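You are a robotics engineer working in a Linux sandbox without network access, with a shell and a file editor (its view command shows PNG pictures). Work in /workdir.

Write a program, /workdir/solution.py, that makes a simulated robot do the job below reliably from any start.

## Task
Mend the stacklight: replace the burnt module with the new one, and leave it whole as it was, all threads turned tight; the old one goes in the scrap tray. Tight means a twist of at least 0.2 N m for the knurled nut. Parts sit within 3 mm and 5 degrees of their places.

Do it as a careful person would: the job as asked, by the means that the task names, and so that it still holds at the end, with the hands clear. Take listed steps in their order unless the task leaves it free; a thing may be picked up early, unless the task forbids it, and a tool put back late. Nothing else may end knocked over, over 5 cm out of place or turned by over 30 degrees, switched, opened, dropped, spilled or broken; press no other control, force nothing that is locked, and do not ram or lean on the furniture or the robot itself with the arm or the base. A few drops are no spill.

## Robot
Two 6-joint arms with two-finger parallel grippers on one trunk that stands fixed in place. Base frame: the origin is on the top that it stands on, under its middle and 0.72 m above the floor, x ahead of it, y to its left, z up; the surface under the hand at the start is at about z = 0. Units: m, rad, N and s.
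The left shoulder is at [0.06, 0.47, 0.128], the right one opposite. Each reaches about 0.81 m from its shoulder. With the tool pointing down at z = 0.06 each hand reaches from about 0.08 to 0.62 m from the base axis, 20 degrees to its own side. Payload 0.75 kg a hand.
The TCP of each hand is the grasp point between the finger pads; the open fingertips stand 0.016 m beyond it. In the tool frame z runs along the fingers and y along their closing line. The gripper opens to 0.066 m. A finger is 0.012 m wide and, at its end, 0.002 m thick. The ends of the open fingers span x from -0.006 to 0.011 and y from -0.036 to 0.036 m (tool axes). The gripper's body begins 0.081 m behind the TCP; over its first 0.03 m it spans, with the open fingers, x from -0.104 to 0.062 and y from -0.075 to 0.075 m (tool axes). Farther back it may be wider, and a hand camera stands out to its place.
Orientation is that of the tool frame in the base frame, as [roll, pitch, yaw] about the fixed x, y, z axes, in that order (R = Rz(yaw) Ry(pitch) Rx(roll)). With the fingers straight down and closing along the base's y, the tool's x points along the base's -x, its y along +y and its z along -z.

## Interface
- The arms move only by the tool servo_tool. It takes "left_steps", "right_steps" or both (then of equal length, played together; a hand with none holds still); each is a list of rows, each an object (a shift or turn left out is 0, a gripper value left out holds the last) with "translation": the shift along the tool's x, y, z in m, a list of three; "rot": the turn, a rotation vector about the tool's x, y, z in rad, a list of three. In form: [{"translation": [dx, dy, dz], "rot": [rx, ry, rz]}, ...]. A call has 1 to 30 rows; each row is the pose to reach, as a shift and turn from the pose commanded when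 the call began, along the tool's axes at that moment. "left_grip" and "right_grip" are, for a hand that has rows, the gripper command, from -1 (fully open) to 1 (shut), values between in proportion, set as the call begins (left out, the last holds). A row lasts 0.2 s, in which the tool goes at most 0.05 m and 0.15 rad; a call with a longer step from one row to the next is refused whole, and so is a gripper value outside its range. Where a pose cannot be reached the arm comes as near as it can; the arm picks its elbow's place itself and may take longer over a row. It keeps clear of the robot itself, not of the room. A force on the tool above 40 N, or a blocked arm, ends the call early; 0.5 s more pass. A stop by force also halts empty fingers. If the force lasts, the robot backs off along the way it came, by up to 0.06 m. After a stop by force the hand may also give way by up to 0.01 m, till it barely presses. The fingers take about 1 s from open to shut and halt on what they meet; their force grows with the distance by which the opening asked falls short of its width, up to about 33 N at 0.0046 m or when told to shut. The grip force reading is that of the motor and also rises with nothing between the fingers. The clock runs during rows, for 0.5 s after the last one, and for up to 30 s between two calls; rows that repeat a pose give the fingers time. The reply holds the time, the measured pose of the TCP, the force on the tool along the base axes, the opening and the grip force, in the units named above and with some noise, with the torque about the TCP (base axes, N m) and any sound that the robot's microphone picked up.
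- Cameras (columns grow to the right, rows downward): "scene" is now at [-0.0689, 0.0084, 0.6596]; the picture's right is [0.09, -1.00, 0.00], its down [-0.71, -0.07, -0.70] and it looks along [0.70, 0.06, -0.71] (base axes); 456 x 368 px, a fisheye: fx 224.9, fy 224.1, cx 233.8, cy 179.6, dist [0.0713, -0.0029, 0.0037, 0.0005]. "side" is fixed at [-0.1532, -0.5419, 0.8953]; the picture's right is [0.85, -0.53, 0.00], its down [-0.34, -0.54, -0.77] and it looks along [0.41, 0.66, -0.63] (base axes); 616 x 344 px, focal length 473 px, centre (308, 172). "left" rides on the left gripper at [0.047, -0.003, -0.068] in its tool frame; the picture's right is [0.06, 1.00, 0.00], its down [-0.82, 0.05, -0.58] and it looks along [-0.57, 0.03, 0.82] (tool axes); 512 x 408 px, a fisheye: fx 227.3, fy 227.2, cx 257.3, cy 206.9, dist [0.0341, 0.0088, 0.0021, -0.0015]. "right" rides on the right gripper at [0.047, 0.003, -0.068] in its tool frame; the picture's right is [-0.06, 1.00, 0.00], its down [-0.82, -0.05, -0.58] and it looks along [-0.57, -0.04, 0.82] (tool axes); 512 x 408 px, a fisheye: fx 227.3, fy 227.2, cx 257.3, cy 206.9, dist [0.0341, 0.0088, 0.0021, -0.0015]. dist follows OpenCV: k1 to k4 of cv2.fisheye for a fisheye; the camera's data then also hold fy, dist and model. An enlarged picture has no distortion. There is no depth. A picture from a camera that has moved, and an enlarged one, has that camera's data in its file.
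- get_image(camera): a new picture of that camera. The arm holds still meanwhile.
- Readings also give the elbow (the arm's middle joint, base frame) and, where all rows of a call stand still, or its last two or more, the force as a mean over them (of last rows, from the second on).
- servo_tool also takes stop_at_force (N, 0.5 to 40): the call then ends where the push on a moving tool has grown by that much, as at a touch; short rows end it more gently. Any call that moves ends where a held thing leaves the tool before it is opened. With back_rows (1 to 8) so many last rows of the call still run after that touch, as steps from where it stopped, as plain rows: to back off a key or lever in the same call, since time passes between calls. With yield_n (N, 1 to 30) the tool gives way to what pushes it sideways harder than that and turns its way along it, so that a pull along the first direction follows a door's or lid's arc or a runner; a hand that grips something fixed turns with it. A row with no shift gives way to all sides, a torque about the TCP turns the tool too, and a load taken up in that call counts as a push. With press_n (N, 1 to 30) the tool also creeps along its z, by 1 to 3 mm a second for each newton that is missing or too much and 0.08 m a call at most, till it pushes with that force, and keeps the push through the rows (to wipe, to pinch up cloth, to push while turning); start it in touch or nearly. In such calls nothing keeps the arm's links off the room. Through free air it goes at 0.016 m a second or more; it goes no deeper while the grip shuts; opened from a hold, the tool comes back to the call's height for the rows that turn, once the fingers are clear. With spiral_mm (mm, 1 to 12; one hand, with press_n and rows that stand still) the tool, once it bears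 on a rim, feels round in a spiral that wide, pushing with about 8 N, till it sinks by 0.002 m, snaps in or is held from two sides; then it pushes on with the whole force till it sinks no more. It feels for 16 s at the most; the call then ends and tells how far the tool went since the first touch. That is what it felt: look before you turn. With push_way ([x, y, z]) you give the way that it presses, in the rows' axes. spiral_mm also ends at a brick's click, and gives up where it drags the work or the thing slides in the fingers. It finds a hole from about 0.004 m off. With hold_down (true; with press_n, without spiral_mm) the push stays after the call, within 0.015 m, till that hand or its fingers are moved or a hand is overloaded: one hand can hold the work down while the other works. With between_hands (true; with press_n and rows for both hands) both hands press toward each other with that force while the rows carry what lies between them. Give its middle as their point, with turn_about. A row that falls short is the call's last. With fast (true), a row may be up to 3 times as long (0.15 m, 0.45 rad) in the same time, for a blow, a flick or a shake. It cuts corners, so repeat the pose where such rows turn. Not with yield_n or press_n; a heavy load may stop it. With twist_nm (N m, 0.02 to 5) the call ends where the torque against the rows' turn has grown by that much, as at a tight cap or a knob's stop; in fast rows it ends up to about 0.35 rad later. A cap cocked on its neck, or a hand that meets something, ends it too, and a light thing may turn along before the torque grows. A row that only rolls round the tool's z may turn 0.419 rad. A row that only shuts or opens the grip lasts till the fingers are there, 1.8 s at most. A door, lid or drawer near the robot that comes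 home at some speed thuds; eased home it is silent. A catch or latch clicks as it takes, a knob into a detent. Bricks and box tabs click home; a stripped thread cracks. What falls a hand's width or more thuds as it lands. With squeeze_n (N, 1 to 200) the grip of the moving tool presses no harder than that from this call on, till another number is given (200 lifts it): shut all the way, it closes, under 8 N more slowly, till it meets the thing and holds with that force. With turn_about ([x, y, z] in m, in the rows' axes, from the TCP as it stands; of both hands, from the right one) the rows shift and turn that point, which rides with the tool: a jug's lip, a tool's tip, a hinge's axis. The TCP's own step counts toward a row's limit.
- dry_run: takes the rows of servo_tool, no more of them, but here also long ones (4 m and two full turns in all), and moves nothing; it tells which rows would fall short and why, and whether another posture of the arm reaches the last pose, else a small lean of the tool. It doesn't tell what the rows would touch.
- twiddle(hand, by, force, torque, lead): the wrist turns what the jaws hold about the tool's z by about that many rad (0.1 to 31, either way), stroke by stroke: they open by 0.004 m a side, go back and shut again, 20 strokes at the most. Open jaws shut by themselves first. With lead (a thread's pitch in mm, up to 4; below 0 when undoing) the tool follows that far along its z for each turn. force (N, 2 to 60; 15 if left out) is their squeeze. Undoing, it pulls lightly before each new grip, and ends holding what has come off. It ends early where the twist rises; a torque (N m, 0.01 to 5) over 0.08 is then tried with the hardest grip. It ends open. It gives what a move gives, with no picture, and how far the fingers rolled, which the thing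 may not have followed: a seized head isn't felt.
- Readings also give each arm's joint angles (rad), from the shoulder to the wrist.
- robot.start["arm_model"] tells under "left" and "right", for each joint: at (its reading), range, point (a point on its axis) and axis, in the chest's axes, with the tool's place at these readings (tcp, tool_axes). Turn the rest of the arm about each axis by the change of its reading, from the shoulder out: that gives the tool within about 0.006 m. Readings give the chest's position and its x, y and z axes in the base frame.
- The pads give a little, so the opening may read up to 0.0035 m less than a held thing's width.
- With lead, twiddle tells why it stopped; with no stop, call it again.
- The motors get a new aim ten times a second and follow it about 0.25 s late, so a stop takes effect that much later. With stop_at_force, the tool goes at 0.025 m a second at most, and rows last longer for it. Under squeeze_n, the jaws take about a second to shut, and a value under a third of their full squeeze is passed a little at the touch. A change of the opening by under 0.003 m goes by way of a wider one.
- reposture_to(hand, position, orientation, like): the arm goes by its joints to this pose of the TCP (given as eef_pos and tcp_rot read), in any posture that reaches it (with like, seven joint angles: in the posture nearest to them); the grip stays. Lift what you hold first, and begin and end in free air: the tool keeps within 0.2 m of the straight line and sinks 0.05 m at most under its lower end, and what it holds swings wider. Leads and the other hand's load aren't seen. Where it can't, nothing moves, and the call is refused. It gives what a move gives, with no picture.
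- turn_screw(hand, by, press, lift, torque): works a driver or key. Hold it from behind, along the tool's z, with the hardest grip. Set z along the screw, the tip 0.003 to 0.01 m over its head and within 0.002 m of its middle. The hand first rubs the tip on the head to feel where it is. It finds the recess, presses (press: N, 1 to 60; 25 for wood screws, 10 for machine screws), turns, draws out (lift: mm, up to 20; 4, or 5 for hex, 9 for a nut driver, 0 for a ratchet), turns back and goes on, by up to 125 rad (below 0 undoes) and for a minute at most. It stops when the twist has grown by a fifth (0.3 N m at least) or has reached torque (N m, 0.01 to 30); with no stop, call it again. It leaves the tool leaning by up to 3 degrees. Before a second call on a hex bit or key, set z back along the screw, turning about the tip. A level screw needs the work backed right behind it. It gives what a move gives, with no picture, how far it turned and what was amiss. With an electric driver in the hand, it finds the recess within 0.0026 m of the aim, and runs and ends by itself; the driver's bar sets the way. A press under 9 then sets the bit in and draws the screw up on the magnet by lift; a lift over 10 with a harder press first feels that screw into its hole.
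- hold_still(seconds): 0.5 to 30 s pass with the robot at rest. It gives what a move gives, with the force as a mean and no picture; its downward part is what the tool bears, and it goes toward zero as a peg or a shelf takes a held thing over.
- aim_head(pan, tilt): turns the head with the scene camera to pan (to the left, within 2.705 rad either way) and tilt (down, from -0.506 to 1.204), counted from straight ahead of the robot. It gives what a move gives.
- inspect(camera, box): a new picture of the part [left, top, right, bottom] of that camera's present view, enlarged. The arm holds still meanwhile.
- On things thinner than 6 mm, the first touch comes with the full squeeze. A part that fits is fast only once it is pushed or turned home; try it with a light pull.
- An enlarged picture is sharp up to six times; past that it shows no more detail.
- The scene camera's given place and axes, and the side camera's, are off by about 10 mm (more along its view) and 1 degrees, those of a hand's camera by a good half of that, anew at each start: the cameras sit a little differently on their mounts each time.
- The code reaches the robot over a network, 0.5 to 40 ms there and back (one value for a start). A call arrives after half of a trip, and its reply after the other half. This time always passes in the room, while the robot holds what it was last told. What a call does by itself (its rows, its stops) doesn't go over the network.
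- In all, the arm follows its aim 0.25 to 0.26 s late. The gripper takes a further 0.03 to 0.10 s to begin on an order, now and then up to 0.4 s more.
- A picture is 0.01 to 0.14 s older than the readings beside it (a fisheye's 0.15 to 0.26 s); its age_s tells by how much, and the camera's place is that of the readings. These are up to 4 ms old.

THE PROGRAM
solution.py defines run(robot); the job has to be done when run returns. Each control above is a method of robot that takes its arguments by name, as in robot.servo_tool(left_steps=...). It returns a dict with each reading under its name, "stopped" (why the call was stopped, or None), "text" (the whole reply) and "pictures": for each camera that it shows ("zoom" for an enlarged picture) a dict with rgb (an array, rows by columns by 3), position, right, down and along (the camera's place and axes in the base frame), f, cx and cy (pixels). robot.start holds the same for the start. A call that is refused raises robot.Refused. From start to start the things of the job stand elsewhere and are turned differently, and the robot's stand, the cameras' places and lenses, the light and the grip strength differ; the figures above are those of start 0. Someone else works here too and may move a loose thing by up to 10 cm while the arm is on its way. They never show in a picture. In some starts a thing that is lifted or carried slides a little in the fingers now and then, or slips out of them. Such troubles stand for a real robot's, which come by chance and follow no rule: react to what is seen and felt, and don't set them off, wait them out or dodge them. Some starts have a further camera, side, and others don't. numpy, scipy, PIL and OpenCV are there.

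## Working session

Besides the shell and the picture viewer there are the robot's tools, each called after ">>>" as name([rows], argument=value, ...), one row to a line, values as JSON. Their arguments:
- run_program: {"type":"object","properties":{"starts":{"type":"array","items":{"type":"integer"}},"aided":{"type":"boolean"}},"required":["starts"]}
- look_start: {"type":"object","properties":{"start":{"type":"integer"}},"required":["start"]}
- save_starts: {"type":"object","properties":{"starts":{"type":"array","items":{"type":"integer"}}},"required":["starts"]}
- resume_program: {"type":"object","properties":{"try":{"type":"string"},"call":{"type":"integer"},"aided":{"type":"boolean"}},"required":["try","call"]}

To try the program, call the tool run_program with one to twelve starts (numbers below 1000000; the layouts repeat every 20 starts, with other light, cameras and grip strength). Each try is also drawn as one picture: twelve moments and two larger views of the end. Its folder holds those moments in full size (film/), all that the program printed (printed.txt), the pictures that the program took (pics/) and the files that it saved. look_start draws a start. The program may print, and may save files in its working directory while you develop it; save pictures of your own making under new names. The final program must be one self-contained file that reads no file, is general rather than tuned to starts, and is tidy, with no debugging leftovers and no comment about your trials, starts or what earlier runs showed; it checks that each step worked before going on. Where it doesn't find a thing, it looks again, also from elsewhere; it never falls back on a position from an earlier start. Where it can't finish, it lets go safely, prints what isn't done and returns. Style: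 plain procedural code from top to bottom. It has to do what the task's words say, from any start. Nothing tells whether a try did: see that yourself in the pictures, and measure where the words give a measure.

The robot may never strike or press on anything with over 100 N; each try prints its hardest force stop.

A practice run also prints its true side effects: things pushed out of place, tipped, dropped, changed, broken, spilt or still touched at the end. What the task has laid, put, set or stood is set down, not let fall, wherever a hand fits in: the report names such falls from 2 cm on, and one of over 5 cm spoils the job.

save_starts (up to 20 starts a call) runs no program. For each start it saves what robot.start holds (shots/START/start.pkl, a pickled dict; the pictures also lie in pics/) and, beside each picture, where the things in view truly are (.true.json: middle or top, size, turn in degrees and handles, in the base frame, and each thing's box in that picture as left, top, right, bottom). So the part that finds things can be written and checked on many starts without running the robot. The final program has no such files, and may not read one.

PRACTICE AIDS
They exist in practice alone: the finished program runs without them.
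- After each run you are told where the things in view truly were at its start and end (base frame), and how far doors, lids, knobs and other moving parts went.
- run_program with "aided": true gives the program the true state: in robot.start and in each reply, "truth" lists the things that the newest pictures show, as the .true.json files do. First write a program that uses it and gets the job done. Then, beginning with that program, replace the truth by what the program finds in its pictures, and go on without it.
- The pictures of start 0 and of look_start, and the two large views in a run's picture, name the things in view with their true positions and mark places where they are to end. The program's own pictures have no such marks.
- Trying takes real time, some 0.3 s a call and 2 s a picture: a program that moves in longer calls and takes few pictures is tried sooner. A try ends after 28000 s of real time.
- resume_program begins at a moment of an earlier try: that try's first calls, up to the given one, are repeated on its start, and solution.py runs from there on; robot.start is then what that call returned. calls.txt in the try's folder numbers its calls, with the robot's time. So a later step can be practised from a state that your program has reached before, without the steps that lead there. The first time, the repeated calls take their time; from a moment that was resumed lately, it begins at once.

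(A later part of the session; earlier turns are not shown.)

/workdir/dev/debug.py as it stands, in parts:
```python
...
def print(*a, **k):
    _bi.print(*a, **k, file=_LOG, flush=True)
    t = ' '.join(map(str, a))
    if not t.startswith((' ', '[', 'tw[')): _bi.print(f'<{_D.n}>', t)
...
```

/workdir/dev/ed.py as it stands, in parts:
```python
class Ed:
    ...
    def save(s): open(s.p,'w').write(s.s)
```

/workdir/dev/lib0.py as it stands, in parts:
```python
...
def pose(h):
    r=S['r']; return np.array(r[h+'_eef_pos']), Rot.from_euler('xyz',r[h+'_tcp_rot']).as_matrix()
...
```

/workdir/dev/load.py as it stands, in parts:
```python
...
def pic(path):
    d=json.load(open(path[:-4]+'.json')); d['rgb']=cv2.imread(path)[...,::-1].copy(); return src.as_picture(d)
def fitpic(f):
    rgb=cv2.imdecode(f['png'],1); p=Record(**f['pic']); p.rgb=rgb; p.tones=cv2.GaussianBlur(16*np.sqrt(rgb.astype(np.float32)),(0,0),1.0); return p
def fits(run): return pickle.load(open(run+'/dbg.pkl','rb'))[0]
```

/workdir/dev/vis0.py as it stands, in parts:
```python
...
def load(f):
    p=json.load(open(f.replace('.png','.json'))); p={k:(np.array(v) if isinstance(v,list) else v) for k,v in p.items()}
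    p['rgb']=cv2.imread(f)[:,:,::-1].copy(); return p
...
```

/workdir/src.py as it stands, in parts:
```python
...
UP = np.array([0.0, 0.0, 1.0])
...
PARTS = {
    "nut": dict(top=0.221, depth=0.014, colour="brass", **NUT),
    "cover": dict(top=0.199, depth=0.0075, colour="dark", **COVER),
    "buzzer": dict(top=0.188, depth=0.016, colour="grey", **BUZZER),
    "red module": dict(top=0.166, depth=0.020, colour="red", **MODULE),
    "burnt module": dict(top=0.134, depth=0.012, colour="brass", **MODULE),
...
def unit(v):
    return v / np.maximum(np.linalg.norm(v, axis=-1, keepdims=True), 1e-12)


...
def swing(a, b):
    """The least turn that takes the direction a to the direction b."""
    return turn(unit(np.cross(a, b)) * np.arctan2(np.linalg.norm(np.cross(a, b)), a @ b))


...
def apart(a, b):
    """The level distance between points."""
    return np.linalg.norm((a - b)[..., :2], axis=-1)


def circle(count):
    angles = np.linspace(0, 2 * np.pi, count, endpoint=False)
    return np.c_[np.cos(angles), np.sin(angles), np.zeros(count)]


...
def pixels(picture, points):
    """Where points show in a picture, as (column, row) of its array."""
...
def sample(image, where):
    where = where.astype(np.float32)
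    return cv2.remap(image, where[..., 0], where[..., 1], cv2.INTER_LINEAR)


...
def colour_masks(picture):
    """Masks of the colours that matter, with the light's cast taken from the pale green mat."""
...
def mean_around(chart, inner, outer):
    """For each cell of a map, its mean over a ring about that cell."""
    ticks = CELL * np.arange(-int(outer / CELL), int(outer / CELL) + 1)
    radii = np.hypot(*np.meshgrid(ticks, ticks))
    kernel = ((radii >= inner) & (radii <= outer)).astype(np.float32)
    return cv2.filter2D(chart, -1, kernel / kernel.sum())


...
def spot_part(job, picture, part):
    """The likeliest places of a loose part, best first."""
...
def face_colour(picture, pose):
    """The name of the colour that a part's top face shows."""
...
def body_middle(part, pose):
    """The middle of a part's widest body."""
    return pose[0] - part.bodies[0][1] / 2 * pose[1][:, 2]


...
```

```bash
cd /workdir && cat dev/debug.py && cat dev/load.py && cat dev/lg.sh && cat mk.sh && cat dev/t24.py && ls runs | tail -20
```

```text
# ================= development wrapper (not part of the final program)
import pickle as _pk, time as _time, traceback as _tb
np.set_printoptions(precision=4, suppress=True, linewidth=200)
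_D = Record(job=None, fits=[], n=0, truth={}, moves=[], last=None, all=[])
import builtins as _bi
_LOG = open('log.txt', 'w')
def print(*a, **k):
    _bi.print(*a, **k, file=_LOG, flush=True)
    t = ' '.join(map(str, a))
    if not t.startswith((' ', '[', 'tw[')): _bi.print(f'<{_D.n}>', t)
_NAMES = {'nut': 'knurled nut', 'cover': 'stacklight cover', 'buzzer': 'buzzer module'}
def _t():
    return round(_D.job.reading['t'], 1) if _D.job else 0
class _Rob:
    def __init__(s, r): s.r = r; s.start = r.start; s.Refused = r.Refused
    def __getattr__(s, n):
        f = getattr(s.r, n)
        def g(**k):
            _D.n += 1
            r = f(**k)
            for t in r.get('truth', []) or []:
                _D.truth[t['name']] = t
            if n == 'servo_tool':
                h = 'left' if 'left_steps' in k else 'right'
                extra = [l for l in r['text'].split('\n') if l and not l.startswith(('left_', 'right_', 'chest', 'head', 't:', 'stop', 'left joints', 'right joints'))]
                if r['stopped'] or extra: print(f'   [{_D.n}] t={r["t"]} STOP', r['stopped'], extra)
                _D.moves.append((_D.n, r['t'], h, len(k[h + '_steps']), k[h + '_steps'][-1], k.get(h + '_grip'), r[h + '_eef_pos'], r[h + '_tcp_rot'], r[h + '_force'], r[h + '_torque'], r[h + '_grip_width'], r[h + '_joint angles'], r[h + '_grasp_force']))
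            return r
        return g
_fit0 = fit_outline
def fit_outline(picture, outline, *a):
    out = _fit0(picture, outline, *a)
    (c, R), q = out
    _D.last = (picture, c, R, q, pixels(picture, c + outline((picture.position - c) @ R)[0] @ R.T))
    _D.all.append(_D.last)
    return out
def _keep(tag, extra):
    picture, c, R, q, uv = _D.last
    d = {k: v for k, v in vars(picture).items() if k not in ('tones', 'rgb')}
    _D.fits.append(dict(n=_D.n, tag=tag, png=cv2.imencode('.png', picture.rgb)[1], pic=d, c=c, R=R, q=q, uv=uv, **extra))
_look0 = look_at
def look_at(job, arm, part, guesses, span, tilt, **k):
    _D.all = []
    r = _look0(job, arm, part, guesses, span, tilt, **k); guess = guesses[0]; more_rings = ()
    _D.last = next((x for x in _D.all if r and x[1] is r[0]), _D.all[0])
    if len(_D.all) > 1: print('   attitudes', [round(x[3], 2) for x in _D.all], 'axis', _D.last[2][:, 2].round(2))
    picture, c, R, q, uv = _D.last
    t = _D.truth.get(_NAMES.get(part.name, part.name)); s = ''
    if t and 'centre' in t:
        s = f"true {t['centre']} yaw {t['yaw']} tilt {t['tilt']} err {((c - t['centre'] - R[:, 2] * part.height / 2) * 1e3).round(1)}"
    p, A = picture.tool
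    print(f'   [{_D.n}] look {part.name} q={q:.2f}{'' if r else ' REJECT'} d={((c - guess[0]) * 1e3).round(1)} tilt={np.degrees(R[:2, 2]).round(1)} hand={((c - p) @ A * 1e3).round(1)} {s}')
    _keep(part.name, dict(guess=guess, span=span, tilt=tilt, more=more_rings, truth=t, held=arm.held is not None))
    return r
_up0 = measure_upright
def measure_upright(job, arm):
    r = _up0(job, arm); print('   upright', np.degrees(r[:2, 2]).round(2), round(_D.last[3], 2)); _keep('flange', {}); return r
_cal0 = calibrate_camera
def calibrate_camera(job, arm):
    _cal0(job, arm); print('   camera', arm.name, (arm.camera_error * 1e3).round(1), round(_D.last[3], 2)); _keep('fingers', {})
_lower0 = lower
def lower(job, arm, point, goal, axis, *a, **k):
    n = _D.n; f0 = upthrust(job, arm); r = _lower0(job, arm, point, goal, axis, *a, **k); p, A = tool_pose(job, arm)
    print(f'   [{n + 1}-{_D.n}] lower f0={f0} lead={r * 1e3:.1f} off={((p + A @ point - goal) * 1e3).round(1)} F={job.reading[arm.name + "_force"]}')
    return r
def _wrap(name):
    f = globals()[name]
    def g(job, *a, **k):
        _D.job = job
        print(f'[{_D.n}] t={_t()} {name}', *[x.name for x in a if hasattr(x, 'name')], *[x for x in a if isinstance(x, str)])
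        r = f(job, *a, **k)
        if name in ('choose_worker',): print('   ->', r[0].name, np.degrees(r[1:]))
        if name in ('stroke_span', 'nut_comes_off'): print('   ->', r)
        if name == 'find_stacklight': print('   -> scene_error', job.scene_error, 'nut', job.nut_home)
        return r
    globals()[name] = g
for _n in ('find_stacklight', 'choose_worker', 'unscrew', 'stroke_span', 'nut_comes_off', 'take_off', 'park', 'scrap', 'pick_up', 'thread_on', 'screw_tight', 'regain_footing', 'feel_down', 'tip_over', 'move_fallen', 'put_down'):
    if _n in globals(): _wrap(_n)
_tw0 = wrist_twist
def wrist_twist(job):
    r = _tw0(job); print(f'tw[{job.reading[job.worker.name + "_joint angles"][6]:.2f}:{r:.2f}]', end=' '); return r
_run0 = run
def run(robot):
    try:
        _run0(_Rob(robot))
    except Exception:
        print(_tb.format_exc()[-1500:])
    finally:
        if _D.job: _D.job.robot = None; _D.job.reading = dict(_D.job.reading); _pk.dump(_D.job, open('job.pkl', 'wb'))
        _pk.dump((_D.fits, _D.moves), open('dbg.pkl', 'wb'))
        print('END t', _t(), 'calls', _D.n)
import sys; sys.path.insert(0,'/workdir')
import json,glob,pickle,os,cv2,numpy as np
import src
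from src import Record
def pic(path):
    d=json.load(open(path[:-4]+'.json')); d['rgb']=cv2.imread(path)[...,::-1].copy(); return src.as_picture(d)
def fitpic(f):
    rgb=cv2.imdecode(f['png'],1); p=Record(**f['pic']); p.rgb=rgb; p.tones=cv2.GaussianBlur(16*np.sqrt(rgb.astype(np.float32)),(0,0),1.0); return p
def fits(run): return pickle.load(open(run+'/dbg.pkl','rb'))[0]
#!/bin/sh
# lg.sh run from to : compact log between call numbers
python3 - "$@" <<'P'
import sys,re
run,a,b=sys.argv[1],int(sys.argv[2]),int(sys.argv[3]); n=0
for l in open(f'/workdir/runs/{run}/log.txt'):
    m=re.match(r'\s*\[(\d+)',l)
    if m: n=int(m.group(1))
    if a<=n<=b:
        l=re.sub(r'tw\[[^\]]*\] ','',l); l=re.sub(r' tilt=\[[^\]]*\]| hand=\[[^\]]*\]| yaw \S+','',l); l=re.sub(r'\s+',' ',l).replace('[ ','[').replace(' ]',']'); print(l.strip()[:170])
P
#!/bin/sh
cd /workdir; cat src.py dev/debug.py > solution.py; python3 -c "import solution"
from load import *
from src import *
import src
from multiprocessing import Pool
np.set_printoptions(precision=2,suppress=True,linewidth=200)
P={n:Record(name=n,**v) for n,v in PARTS.items()}
F=[]
for run in sorted(glob.glob('runs/028_start*'))+['runs/019_start3']:
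  for f in fits(run):
    t=f.get('truth')
    if f['tag'] in P and t and 30<t.get('tilt',0)<120 and not f['held'] and np.linalg.norm(f['c'][:2]-t['centre'][:2])<0.03 and f['n'] not in (392,400,431,439): F.append(f)
def one(a):
    i,mode=a; f=F[i]; p=fitpic(f); part=P[f['tag']]
    if mode:
        logs=np.log(cv2.GaussianBlur(p.rgb.astype(np.float32),(0,0),1.5)+8); red=logs[...,0]-logs[...,1]; red-=np.median(red)
        p.tones=np.dstack([mode[0]*p.tones,mode[1]*np.clip(red,0,0.2)])
    g=f['guess']
    if is_standing(g): r=max([fit_part(p,part,G,f['span'],0.08) for G in list(fallen_poses(part,g))[:2]],key=lambda r:r[1])
    else: r=fit_part(p,part,[g],f['span'],0.08)
    (c,A),q=r; return f"{q:.2f} {str(((c-A[:,2]*part.height/2-f['truth']['centre'])*1e3).round(0)):17s} {np.degrees(np.arccos(A[2,2])):3.0f}"
if __name__=='__main__':
  modes=[None,(0.25,300)]
  with Pool(2) as pool: R=pool.map(one,[(i,m) for i in range(len(F)) for m in modes])
  for i,f in enumerate(F): print(f['n'],f['tag'][:3],f['truth']['tilt'],' | '.join(R[len(modes)*i:len(modes)*(i+1)]))
021_start15
021_start2
021_start7
021_start9
022_start5
022_start8
023_start1
023_start13
023_start2
023_start4
023_start7
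023_start9
024_start4
025_start1
026_start4
027_start1
028_start0
028_start16
028_start6
028_start9
```

```bash
cd /workdir && ls runs/028_start6/pics | tail -40; dev/lg.sh runs/028_start6 120 260 | head -120
```

```text
079_zoom.json
079_zoom.png
088_zoom.json
088_zoom.png
097_zoom.json
097_zoom.png
107_zoom.json
107_zoom.png
110_zoom.json
110_zoom.png
113_zoom.json
113_zoom.png
126_zoom.json
126_zoom.png
129_zoom.json
129_zoom.png
132_zoom.json
132_zoom.png
136_zoom.json
136_zoom.png
167_zoom.json
167_zoom.png
170_zoom.json
170_zoom.png
175_zoom.json
175_zoom.png
178_zoom.json
178_zoom.png
181_zoom.json
181_zoom.png
185_left.json
185_left.png
188_left.json
188_left.png
191_left.json
191_left.png
194_zoom.json
194_zoom.png
197_zoom.json
197_zoom.pngTraceback (most recent call last):
  File "<stdin>", line 3, in <module>
FileNotFoundError: [Errno 2] No such file or directory: '/workdir/runs/runs/028_start6/log.txt'
```

```bash
cd /workdir && dev/lg.sh 028_start6 120 260 | head -80; python3 - <<'P'
import sys; sys.path.insert(0,'dev')
from load import *
from src import *
ims=[]
for n in ('167','178','194'):
    p=pic(f'runs/028_start6/pics/{n}_zoom.png'); print(p.rgb.shape)
    job=pickle.load(open('runs/028_start6/job.pkl','rb')); p.position+=job.scene_error
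    u=pixels(p,np.array([0.13,0.197,0.013])).astype(int)
    c=p.rgb[u[1]-50:u[1]+50,u[0]-50:u[0]+50]
    m=colour_masks(p)
    mm=np.dstack([m['brass'],m['mat'],m['white']])[u[1]-50:u[1]+50,u[0]-50:u[0]+50]*255
    ims.append(np.vstack([c,mm.astype(np.uint8)]))
im=cv2.resize(np.hstack(ims),None,fx=3,fy=3,interpolation=cv2.INTER_NEAREST)
cv2.imwrite('dev/m.png',im[...,::-1])
P
```

```text
[126] t=161.3 put_down left
[127-137] lower f0=3.6 lead=2.3 off=[0.2 -1.2 36.8] F=[1.5, 2.4, 10.7]
toppled nut
camera left [5.3 0.4 -12.5] 0.83
attitudes [0.67, 0.36, 0.45] axis [-0.01 0.05 1.]
[143] look nut q=0.67 d=[28.4 -9.4 -12.7] true [0.13, 0.197, 0.013] tilt 71 err [176.6 18. -14.7]
camera left [5.3 0.4 -12.5] 0.67
attitudes [0.21, 0.24, 0.15] axis [0.02 0.07 1.]
[147] look nut q=0.21 REJECT d=[-6. 7.1 -11.7] true [0.13, 0.197, 0.013] tilt 71 err [170.2 24.9 -26.5]
camera left [5.3 0.4 -12.5] 0.21
attitudes [0.38, 0.35, 0.22] axis [-0.01 0.06 1.]
[152] look nut q=0.38 REJECT d=[-4.1 -30. 10.2] true [0.13, 0.197, 0.013] tilt 71 err [129. -11.7 8.3]
camera left [5.3 0.4 -12.5] 0.38
attitudes [0.49, 0.35, 0.36] axis [-0.04 0.03 1.]
[166] look nut q=0.49 REJECT d=[2.6 -25.8 16.] true [0.13, 0.197, 0.013] tilt 71 err [136. -4.1 14.]
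Traceback (most recent call last):
File "solution.py", line 1639, in run
_run0(_Rob(robot))
~~~~~^^^^^^^^^^^^^
File "solution.py", line 1547, in run
bring(job, parts[steps[0][0]], steps[0][1])
~~~~~^^^^^^^^^^^^^^^^^^^^^^^^^^^^^^^^^^^^^^
File "solution.py", line 1673, in bring
if int(_rs * 1e4) % 2 == 0: topple(job, part)
~~~~~~^^^^^^^^^^^
File "solution.py", line 1648, in topple
arm, axes = find_on_bench(job, part); clear_the_view(job); picture = survey(job)
^^^^^^^^^
TypeError: cannot unpack non-iterable NoneType object

END t 252.2 calls 166
(456, 456, 3)
(456, 456, 3)
(456, 456, 3)
```

View /workdir/dev/m.png

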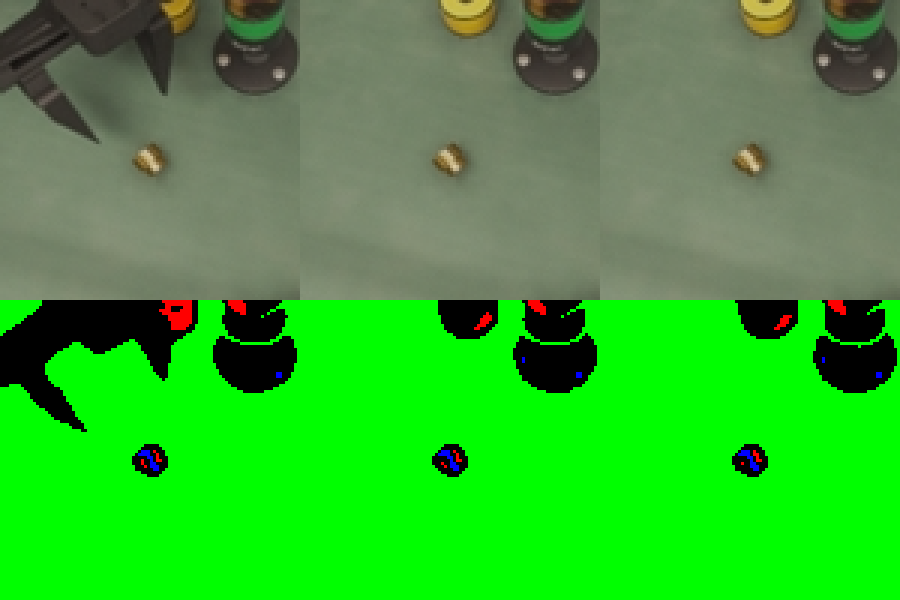

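```bash
cd /workdir && cat > dev/t25.py <<'P'
from load import *
from src import *
np.set_printoptions(precision=2,suppress=True,linewidth=200)
part=Record(name='nut',**PARTS['nut'])
rows=[]
for run in sorted(glob.glob('runs/02[1-8]_start*'))+['runs/019_start3']:
  try: FF=fits(run)
  except Exception: continue
  for f in FF:
    if f['tag']!='nut' or f['q']<0.5: continue
    p=fitpic(f); pose=(f['c'],f['R'])
    sight=unit(p.position-pose[0])
    mid=pose[0]-0.0067*pose[1][:,2]*(abs(sight@pose[1][:,2])<0.6)
    pts=mid+np.multiply.outer([0.005,0.0065,0.008],circle(24))@swing(UP,sight).T
    v=np.log(8+np.median(sample(p.rgb,pixels(p,pts)).astype(float),axis=(0,1)))
    t=f.get('truth') or {}
    far=np.linalg.norm(f['c'][:2]-t['centre'][:2]) if t and 'centre' in t else -1
    rows.append((v[0]-v[2],v[0]-v[1],v[1],f['q'],f['R'][2,2],f['held'],far,run,f['n']))
rows.sort(key=lambda r:r[0])
for r in rows[:25]: print(np.array(r[:7],float),r[7:])
print(len(rows),np.percentile([r[0] for r in rows],[1,5,25,50,75,100]))
P
python3 dev/t25.py
```

```text
[ 0.01 -0.06  5.46  0.92  1.    0.    0.  ] ('runs/028_start16', 46)
[ 0.01 -0.06  5.56  0.89  1.    0.    0.  ] ('runs/028_start16', 80)
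[ 0.02 -0.02  5.57  0.91  1.    0.    0.  ] ('runs/028_start16', 60)
[ 0.02 -0.05  5.57  0.91  1.    0.    0.  ] ('runs/028_start16', 53)
[ 0.03 -0.06  5.56  0.9   1.    0.    0.  ] ('runs/028_start16', 74)
[ 0.03 -0.06  5.53  0.9   1.    0.    0.  ] ('runs/028_start16', 67)
[ 0.09 -0.05  5.47  0.82  1.    0.    0.  ] ('runs/028_start16', 39)
[0.12 0.   5.57 0.74 1.   0.   0.  ] ('runs/022_start8', 78)
[0.13 0.   5.57 0.76 1.   0.   0.  ] ('runs/022_start8', 72)
[0.14 0.   5.57 0.88 1.   0.   0.01] ('runs/021_start7', 34)
[0.15 0.01 5.5  1.   1.   0.   0.  ] ('runs/028_start0', 108)
[0.16 0.   5.57 0.65 1.   0.   0.  ] ('runs/022_start8', 39)
[0.17 0.   5.57 0.75 1.   0.   0.  ] ('runs/022_start8', 66)
[0.17 0.   5.57 0.91 1.   0.   0.  ] ('runs/023_start4', 59)
[0.18 0.   5.54 0.94 1.   0.   0.  ] ('runs/023_start4', 52)
[0.18 0.   5.57 0.94 1.   0.   0.  ] ('runs/023_start4', 66)
[0.18 0.   5.57 0.9  1.   0.   0.  ] ('runs/023_start4', 79)
[0.19 0.   5.57 0.94 1.   0.   0.01] ('runs/019_start3', 33)
[0.19 0.11 3.95 0.67 1.   0.   0.18] ('runs/028_start6', 143)
[0.19 0.   5.57 0.77 1.   0.   0.  ] ('runs/022_start8', 46)
[0.19 0.   5.57 0.94 1.   0.   0.  ] ('runs/023_start4', 73)
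[0.19 0.   5.52 0.92 1.   0.   0.  ] ('runs/023_start4', 45)
[0.2  0.   5.57 0.93 1.   0.   0.01] ('runs/019_start3', 47)
[0.2  0.   5.57 0.83 1.   0.   0.  ] ('runs/022_start8', 53)
[0.22 0.   5.57 0.91 1.   0.   0.  ] ('runs/023_start2', 82)
489 [0.03 0.22 0.55 0.96 1.11 1.28]
```

```bash
cd /workdir && cat >> dev/t25.py <<'P'
print('dim ones')
for r in [r for r in rows if r[2]<5.1][:14]: print(np.array(r[:7],float),r[7:])
P
python3 dev/t25.py | sed -n '/dim ones/,$p'; cat dev/topple.py
```

```text
dim ones
[0.19 0.11 3.95 0.67 1.   0.   0.18] ('runs/028_start6', 143)
[0.65 0.25 3.81 0.67 1.   1.   0.  ] ('runs/023_start4', 87)
[0.66 0.21 3.93 0.75 1.   1.   0.  ] ('runs/028_start16', 88)
[0.69 0.25 3.93 0.71 1.   1.   0.  ] ('runs/021_start2', 141)
[0.69 0.26 3.93 0.73 1.   1.   0.  ] ('runs/023_start2', 89)
[0.7  0.25 3.75 0.81 1.   1.   0.  ] ('runs/028_start0', 88)
[0.74 0.24 3.86 0.84 1.   0.   0.  ] ('runs/028_start0', 418)
[0.74 0.26 3.97 0.7  1.   0.   0.  ] ('runs/023_start2', 536)
[0.75 0.26 3.89 0.57 1.   0.   0.  ] ('runs/023_start2', 527)
[0.75 0.26 3.99 0.65 1.   0.   0.  ] ('runs/023_start2', 545)
[0.75 0.27 3.95 0.71 1.   0.   0.  ] ('runs/023_start2', 555)
[0.75 0.27 3.95 0.64 1.   0.   0.  ] ('runs/023_start2', 565)
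[0.75 0.25 3.97 0.83 1.   0.   0.  ] ('runs/028_start0', 456)
[0.75 0.25 3.97 0.87 1.   0.   0.  ] ('runs/028_start0', 466)

def topple(job, part):
    arm, axes = find_on_bench(job, part); clear_the_view(job); picture = survey(job)
    things = np.vstack([tall_things(job), low_things(picture, part)])
    m = body_middle(part, part.pose); k = part.bodies[0][1]
    flip = part.pose[1] @ turn([np.pi, 0, 0]); real = part.pose
    fake = (m + k / 2 * flip[:, 2], flip)
    if not is_standing(real): m[2] = part.radius; fake = (m + k / 2 * flip[:, 2], flip)
    part.pose = fake
    for pinch in pinches(job, part, fake, TIPPING_LEAN, things):
        landing = plan_landing(job, part, pinch, TIPPING_LEAN, picture, things)
        if landing: break
    else:
        print('cannot topple'); part.place = 'unknown'; part.pose = (m, np.eye(3)); return
    arm, _, grip = pinch
    travel(job, arm, above(grip, 0.065)); calibrate_camera(job, arm)
    pose = look_at(job, arm, part, [real], (0.016, 0.008), 0.08)
    grip = (grip[0] + (body_middle(part, pose) - m) * [1, 1, 0], grip[1])
    close_in(job, arm, above(grip, 0.04)); lower(job, arm, np.zeros(3), grip[0], UP, 0.004); take_hold(job, arm, part)
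    shift(job, arm, 0.08 * UP); travel(job, arm, above(landing[1], 0.06)); put_down(job, arm)
    part.place, part.pose = 'unknown', (landing[0] + part.height * UP, np.eye(3))
    print('toppled', part.name)
_bring0 = bring
def bring(job, part, goal):
    if part.name == 'nut' and goal == 'bench':
        _bring0(job, part, goal)
        topple(job, part)
        if int(_rs * 1e4) % 2 == 0: topple(job, part)
        _bring0(job, part, goal)
        new = job.parts['new module']
        pick_up(job, new); new.doubtful = True; _bring0(job, new, 'bench')
        topple(job, new); _bring0(job, new, 'bench')
        _bring0(job, part, 'tight')
        raise GiveUp('test over')
_run1 = run
def run(robot):
    global _rs
    _rs = robot.start['left_eef_pos'][0]; _run1(robot)
```

```bash
cd /workdir && time python3 dev/t24.py
```

```text
150 nut 71 0.79 [-0.  1. -2.]      71 | 0.73 [-0.  1. -2.]      70
156 nut 71 0.55 [-0. -2.  4.]      75 | 0.53 [-0. -1.  4.]      75
159 nut 71 0.81 [-2. -1. -0.]      72 | 0.80 [-2. -1.  0.]      72
284 new 90 0.92 [-1.  1.  1.]      90 | 0.82 [-2.  1. -0.]      90
289 new 90 0.79 [ 0.  1. -1.]      90 | 0.72 [ 0.  1. -1.]      90
292 new 90 0.70 [ 0.  1. -1.]      90 | 0.66 [ 0.  1. -0.]      90
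165 nut 71 0.84 [-3.  4. -1.]      72 | 0.80 [-2.  4. -1.]      73
172 nut 71 0.71 [-1.  4. -1.]      72 | 0.61 [-1.  4.  2.]      72
243 nut 90 0.62 [ 2.  7. -7.]      72 | 0.75 [-2.  5.  0.]      90
249 nut 90 0.77 [ 0.  1. -2.]      93 | 0.78 [1. 1. 1.]         90
252 nut 90 0.76 [-0.  1. -1.]      93 | 0.66 [-0.  1. -1.]      92
384 new 90 0.79 [-1.  5.  2.]      88 | 0.86 [-1.  5.  1.]      87
408 new 90 0.50 [-1.  6. -5.]      89 | 0.50 [-3.  3. -4.]      89
415 new 90 0.64 [ 5.  7. -1.]      91 | 0.49 [ 7.  5. -1.]      97
423 new 90 0.73 [-1.  5.  1.]      88 | 0.90 [-1.  5.  1.]      87
447 new 90 0.63 [-2.  4. -0.]      87 | 0.88 [-1.  4.  1.]      88
454 new 90 0.82 [ 4.  8. -1.]      88 | 0.61 [ 5.  8. -1.]      88
457 new 90 0.75 [ 5.  6. -1.]      88 | 0.70 [ 5.  6. -2.]      89
229 nut 71 0.77 [-4.  1. -0.]      74 | 0.71 [-4.  1. -0.]      74
235 nut 71 0.64 [-6. -5. -1.]      75 | 0.53 [-6. -5. -1.]      74
315 nut 90 0.76 [-4.  1. -0.]      87 | 0.67 [-5.  2. -1.]      86
321 nut 90 0.87 [-4. -8. -3.]      88 | 0.58 [-4. -8. -3.]      88
324 nut 90 0.85 [-3. -8. -2.]      88 | 0.64 [-3. -8. -2.]      88
442 nut 90 0.67 [11. 13. 17.]      88 | 0.68 [13. 13.  3.]      89
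real	2m14.387s
user	3m49.249s
sys	0m8.657s
```

```bash
cd /workdir && cp src.py dev/src_v028.py && python3 - <<'P'
from dev.ed import Ed
e=Ed()
e.sub('''def pixels(picture, points):''','''def warm_view(picture):
    """The picture with outlines against the green mat brought out, and glints and shadows played down."""
    logs = np.log(cv2.GaussianBlur(picture.rgb.astype(np.float32), (0, 0), 1.5) + 8)
    red = logs[..., 0] - logs[..., 1]
    tones = np.dstack([0.25 * picture.tones, 300 * np.clip(red - np.median(red), 0, 0.2)])
    return Record(**{**vars(picture), "tones": tones})


def pixels(picture, points):''')
e.sub('''    inner, outer = part.radius + 0.008, part.radius + 0.02
''','''    if part.name == "nut":
        own = maximum_filter(own, 5) * (1 - ground)
    inner, outer = part.radius + 0.008, part.radius + 0.02
''')
e.sub('''def fit_part(picture, part, guesses, span, tilt):''','''def is_brass(picture, point):
    """Whether a picture mostly shows the colour or the glint of brass around a point."""
    patch = np.multiply.outer([0.004, 0.006, 0.008], circle(24)) @ swing(UP, unit(picture.position - point)).T
    red, green, blue = np.log(8.0 + sample(picture.rgb, pixels(picture, point + patch))).T
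    return np.mean((red - blue > 0.4) | (green > 5)) > 0.55


def fit_part(picture, part, guesses, span, tilt):''')
e.sub('''            other, other_support = fit_part(picture, part, fallen, span, 0.08)
''','''            other, other_support = fit_part(warm_view(picture), part, fallen, span, 0.08)
''')
e.sub('''    if support < 0.5 or (has_face and face_colour(picture, pose) != part.colour):
        return None
''','''    if support < 0.5 or (has_face and face_colour(picture, pose) != part.colour):
        return None
    if loose and part.name == "nut" and not is_brass(picture, body_middle(part, pose)):
        return None
''')
e.save()
P
cat > dev/t26.py <<'P'
from load import *
from src import *
np.set_printoptions(precision=3,suppress=True,linewidth=200)
part=Record(name='nut',**PARTS['nut'])
rows=[]
for run in sorted(glob.glob('runs/02[1-8]_start*'))+['runs/019_start3']:
  try: FF=fits(run)
  except Exception: continue
  for f in FF:
    if f['tag']!='nut' or f['q']<0.5 or f['c'][2]>0.1: continue
    picture=fitpic(f); point=body_middle(part,(f['c'],f['R']))
    patch = np.multiply.outer([0.004, 0.006, 0.008], circle(24)) @ swing(UP, unit(picture.position - point)).T
    red, green, blue = np.log(8.0 + sample(picture.rgb, pixels(picture, point + patch))).T
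    rows.append((np.mean((red - blue > 0.4) | (green > 5)),f['q'],f['R'][2,2],f['held'],run,f['n']))
rows.sort(key=lambda r:r[0])
for r in rows[:12]: print(np.array(r[:4],float),r[4:])
print(len(rows))
job=pickle.load(open('runs/028_start6/job.pkl','rb'))
for n in ('167','178','194'):
    p=pic(f'runs/028_start6/pics/{n}_zoom.png'); p.position+=job.scene_error
    print(spot_part(job,p,job.parts['nut']))
P
python3 dev/t26.py
```

```text
[0.417 0.668 0.999 0.   ] ('runs/028_start6', 143)
[ 0.875  0.76  -1.     0.   ] ('runs/028_start16', 215)
[0.903 0.903 0.999 0.   ] ('runs/028_start0', 190)
[0.903 0.681 0.262 0.   ] ('runs/028_start16', 172)
[ 0.903  0.849 -1.     0.   ] ('runs/028_start16', 212)
[ 0.958  0.612 -0.078  0.   ] ('runs/028_start16', 243)
[ 0.958  0.77  -0.027  0.   ] ('runs/028_start16', 252)
[ 0.958  0.8   -0.999  0.   ] ('runs/028_start9', 285)
[ 0.972  0.814 -0.035  0.   ] ('runs/028_start16', 249)
[0.972 0.826 0.997 0.   ] ('runs/028_start6', 112)
[0.986 0.857 0.294 0.   ] ('runs/028_start16', 165)
[1.    0.724 0.999 1.   ] ('runs/021_start1', 89)
71
[array([0.122, 0.195, 0.022]), array([0.26 , 0.219, 0.022]), array([0.299, 0.243, 0.022])]
[array([0.266, 0.216, 0.022]), array([0.122, 0.195, 0.022]), array([0.293, 0.252, 0.022])]
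[array([0.263, 0.216, 0.022]), array([0.122, 0.195, 0.022]), array([0.299, 0.243, 0.022])]
```

```bash
cd /workdir && python3 - <<'P'
from dev.ed import Ed
e=Ed()
e.sub('''    if part.name == "nut":
        own = maximum_filter(own, 5) * (1 - ground)
    inner, outer = part.radius + 0.008, part.radius + 0.02
    score = mean_around(own - 0.5 * mat, 0, part.radius) - mean_around(own, inner, outer)
''','''    own, alike = (maximum_filter(own, 5) * (1 - ground), 0.7 * (1 - ground)) if part.name == "nut" else (own, own)
    inner, outer = part.radius + 0.008, part.radius + 0.02
    score = mean_around(own - 0.5 * mat, 0, part.radius) - mean_around(alike, inner, outer)
''')
e.sub('(green > 5)) > 0.55','(green > 5)) > 0.65')
e.save()
P
python3 dev/t26.py | tail -3
cat > dev/t27.py <<'P'
from load import *
from src import *
np.set_printoptions(precision=3,suppress=True,linewidth=200)
# last head picture in which the nut still stands on the bench
for run in sorted(glob.glob('runs/02[1-3]_start*')):
  try: job=pickle.load(open(run+'/job.pkl','rb')); FF=fits(run)
  except Exception: continue
  picks=[f for f in FF if f['tag']=='nut' and not f['held'] and f['c'][2]<0.06 and f['q']>0.5]
  if not picks: continue
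  nut=job.parts['nut']; nut.pose=(picks[0]['c'],np.eye(3))
  for o in job.parts.values(): o.place='stack'
  out=[]
  for path in sorted(glob.glob(run+'/pics/*_zoom.png')):
    d=json.load(open(path[:-4]+'.json'))
    if d['position'][2]<0.55: continue
    p=pic(path); p.position+=job.scene_error
    pl=spot_part(job,p,nut); out.append([int(apart(x,nut.pose[0])*1e3) for x in pl])
  print(run,out)
P
python3 dev/t27.py
```

```text
[array([0.122, 0.195, 0.022]), array([0.266, 0.216, 0.022]), array([0.302, 0.243, 0.022])]
[array([0.122, 0.195, 0.022]), array([0.266, 0.216, 0.022])]
[array([0.122, 0.195, 0.022]), array([0.263, 0.216, 0.022])]
runs/023_start13 [[220], [218], [0, 218], [0, 218], [2, 218], [2, 218], [0, 218], [2, 217, 271], [0, 218, 280], [0, 218], [0, 218], [0, 218], [2], [2, 159], [0], [0], [0], [0]]
runs/023_start2 [[228], [228], [1, 228], [1, 228], [1, 228], [1, 228], [1, 278, 225], [1, 274, 228], [1, 274, 224], [1, 274, 249], [1, 298, 170], [1, 181, 274], [1, 274], [1, 274], [1, 274], [1, 274]]
runs/023_start4 [[179], [182], [1, 182], [1, 179], [1, 179], [1, 179], [1, 179], [1, 182, 280], [1, 182, 291], [1, 182, 297], [1, 179], [1, 179], [1, 182], [3], [1, 180, 221], [1], [1], [1], [1]]
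runs/023_start7 [[133], [133], [4, 133], [2, 133], [2, 131], [2, 133], [2, 133], [2, 133, 279], [2, 133, 285], [2, 133], [2, 133], [4, 133], [104, 4], [175], [2], [4], [2], [2]]
```

```bash
cd /workdir && ./mk.sh
```

```text
(no output)
```

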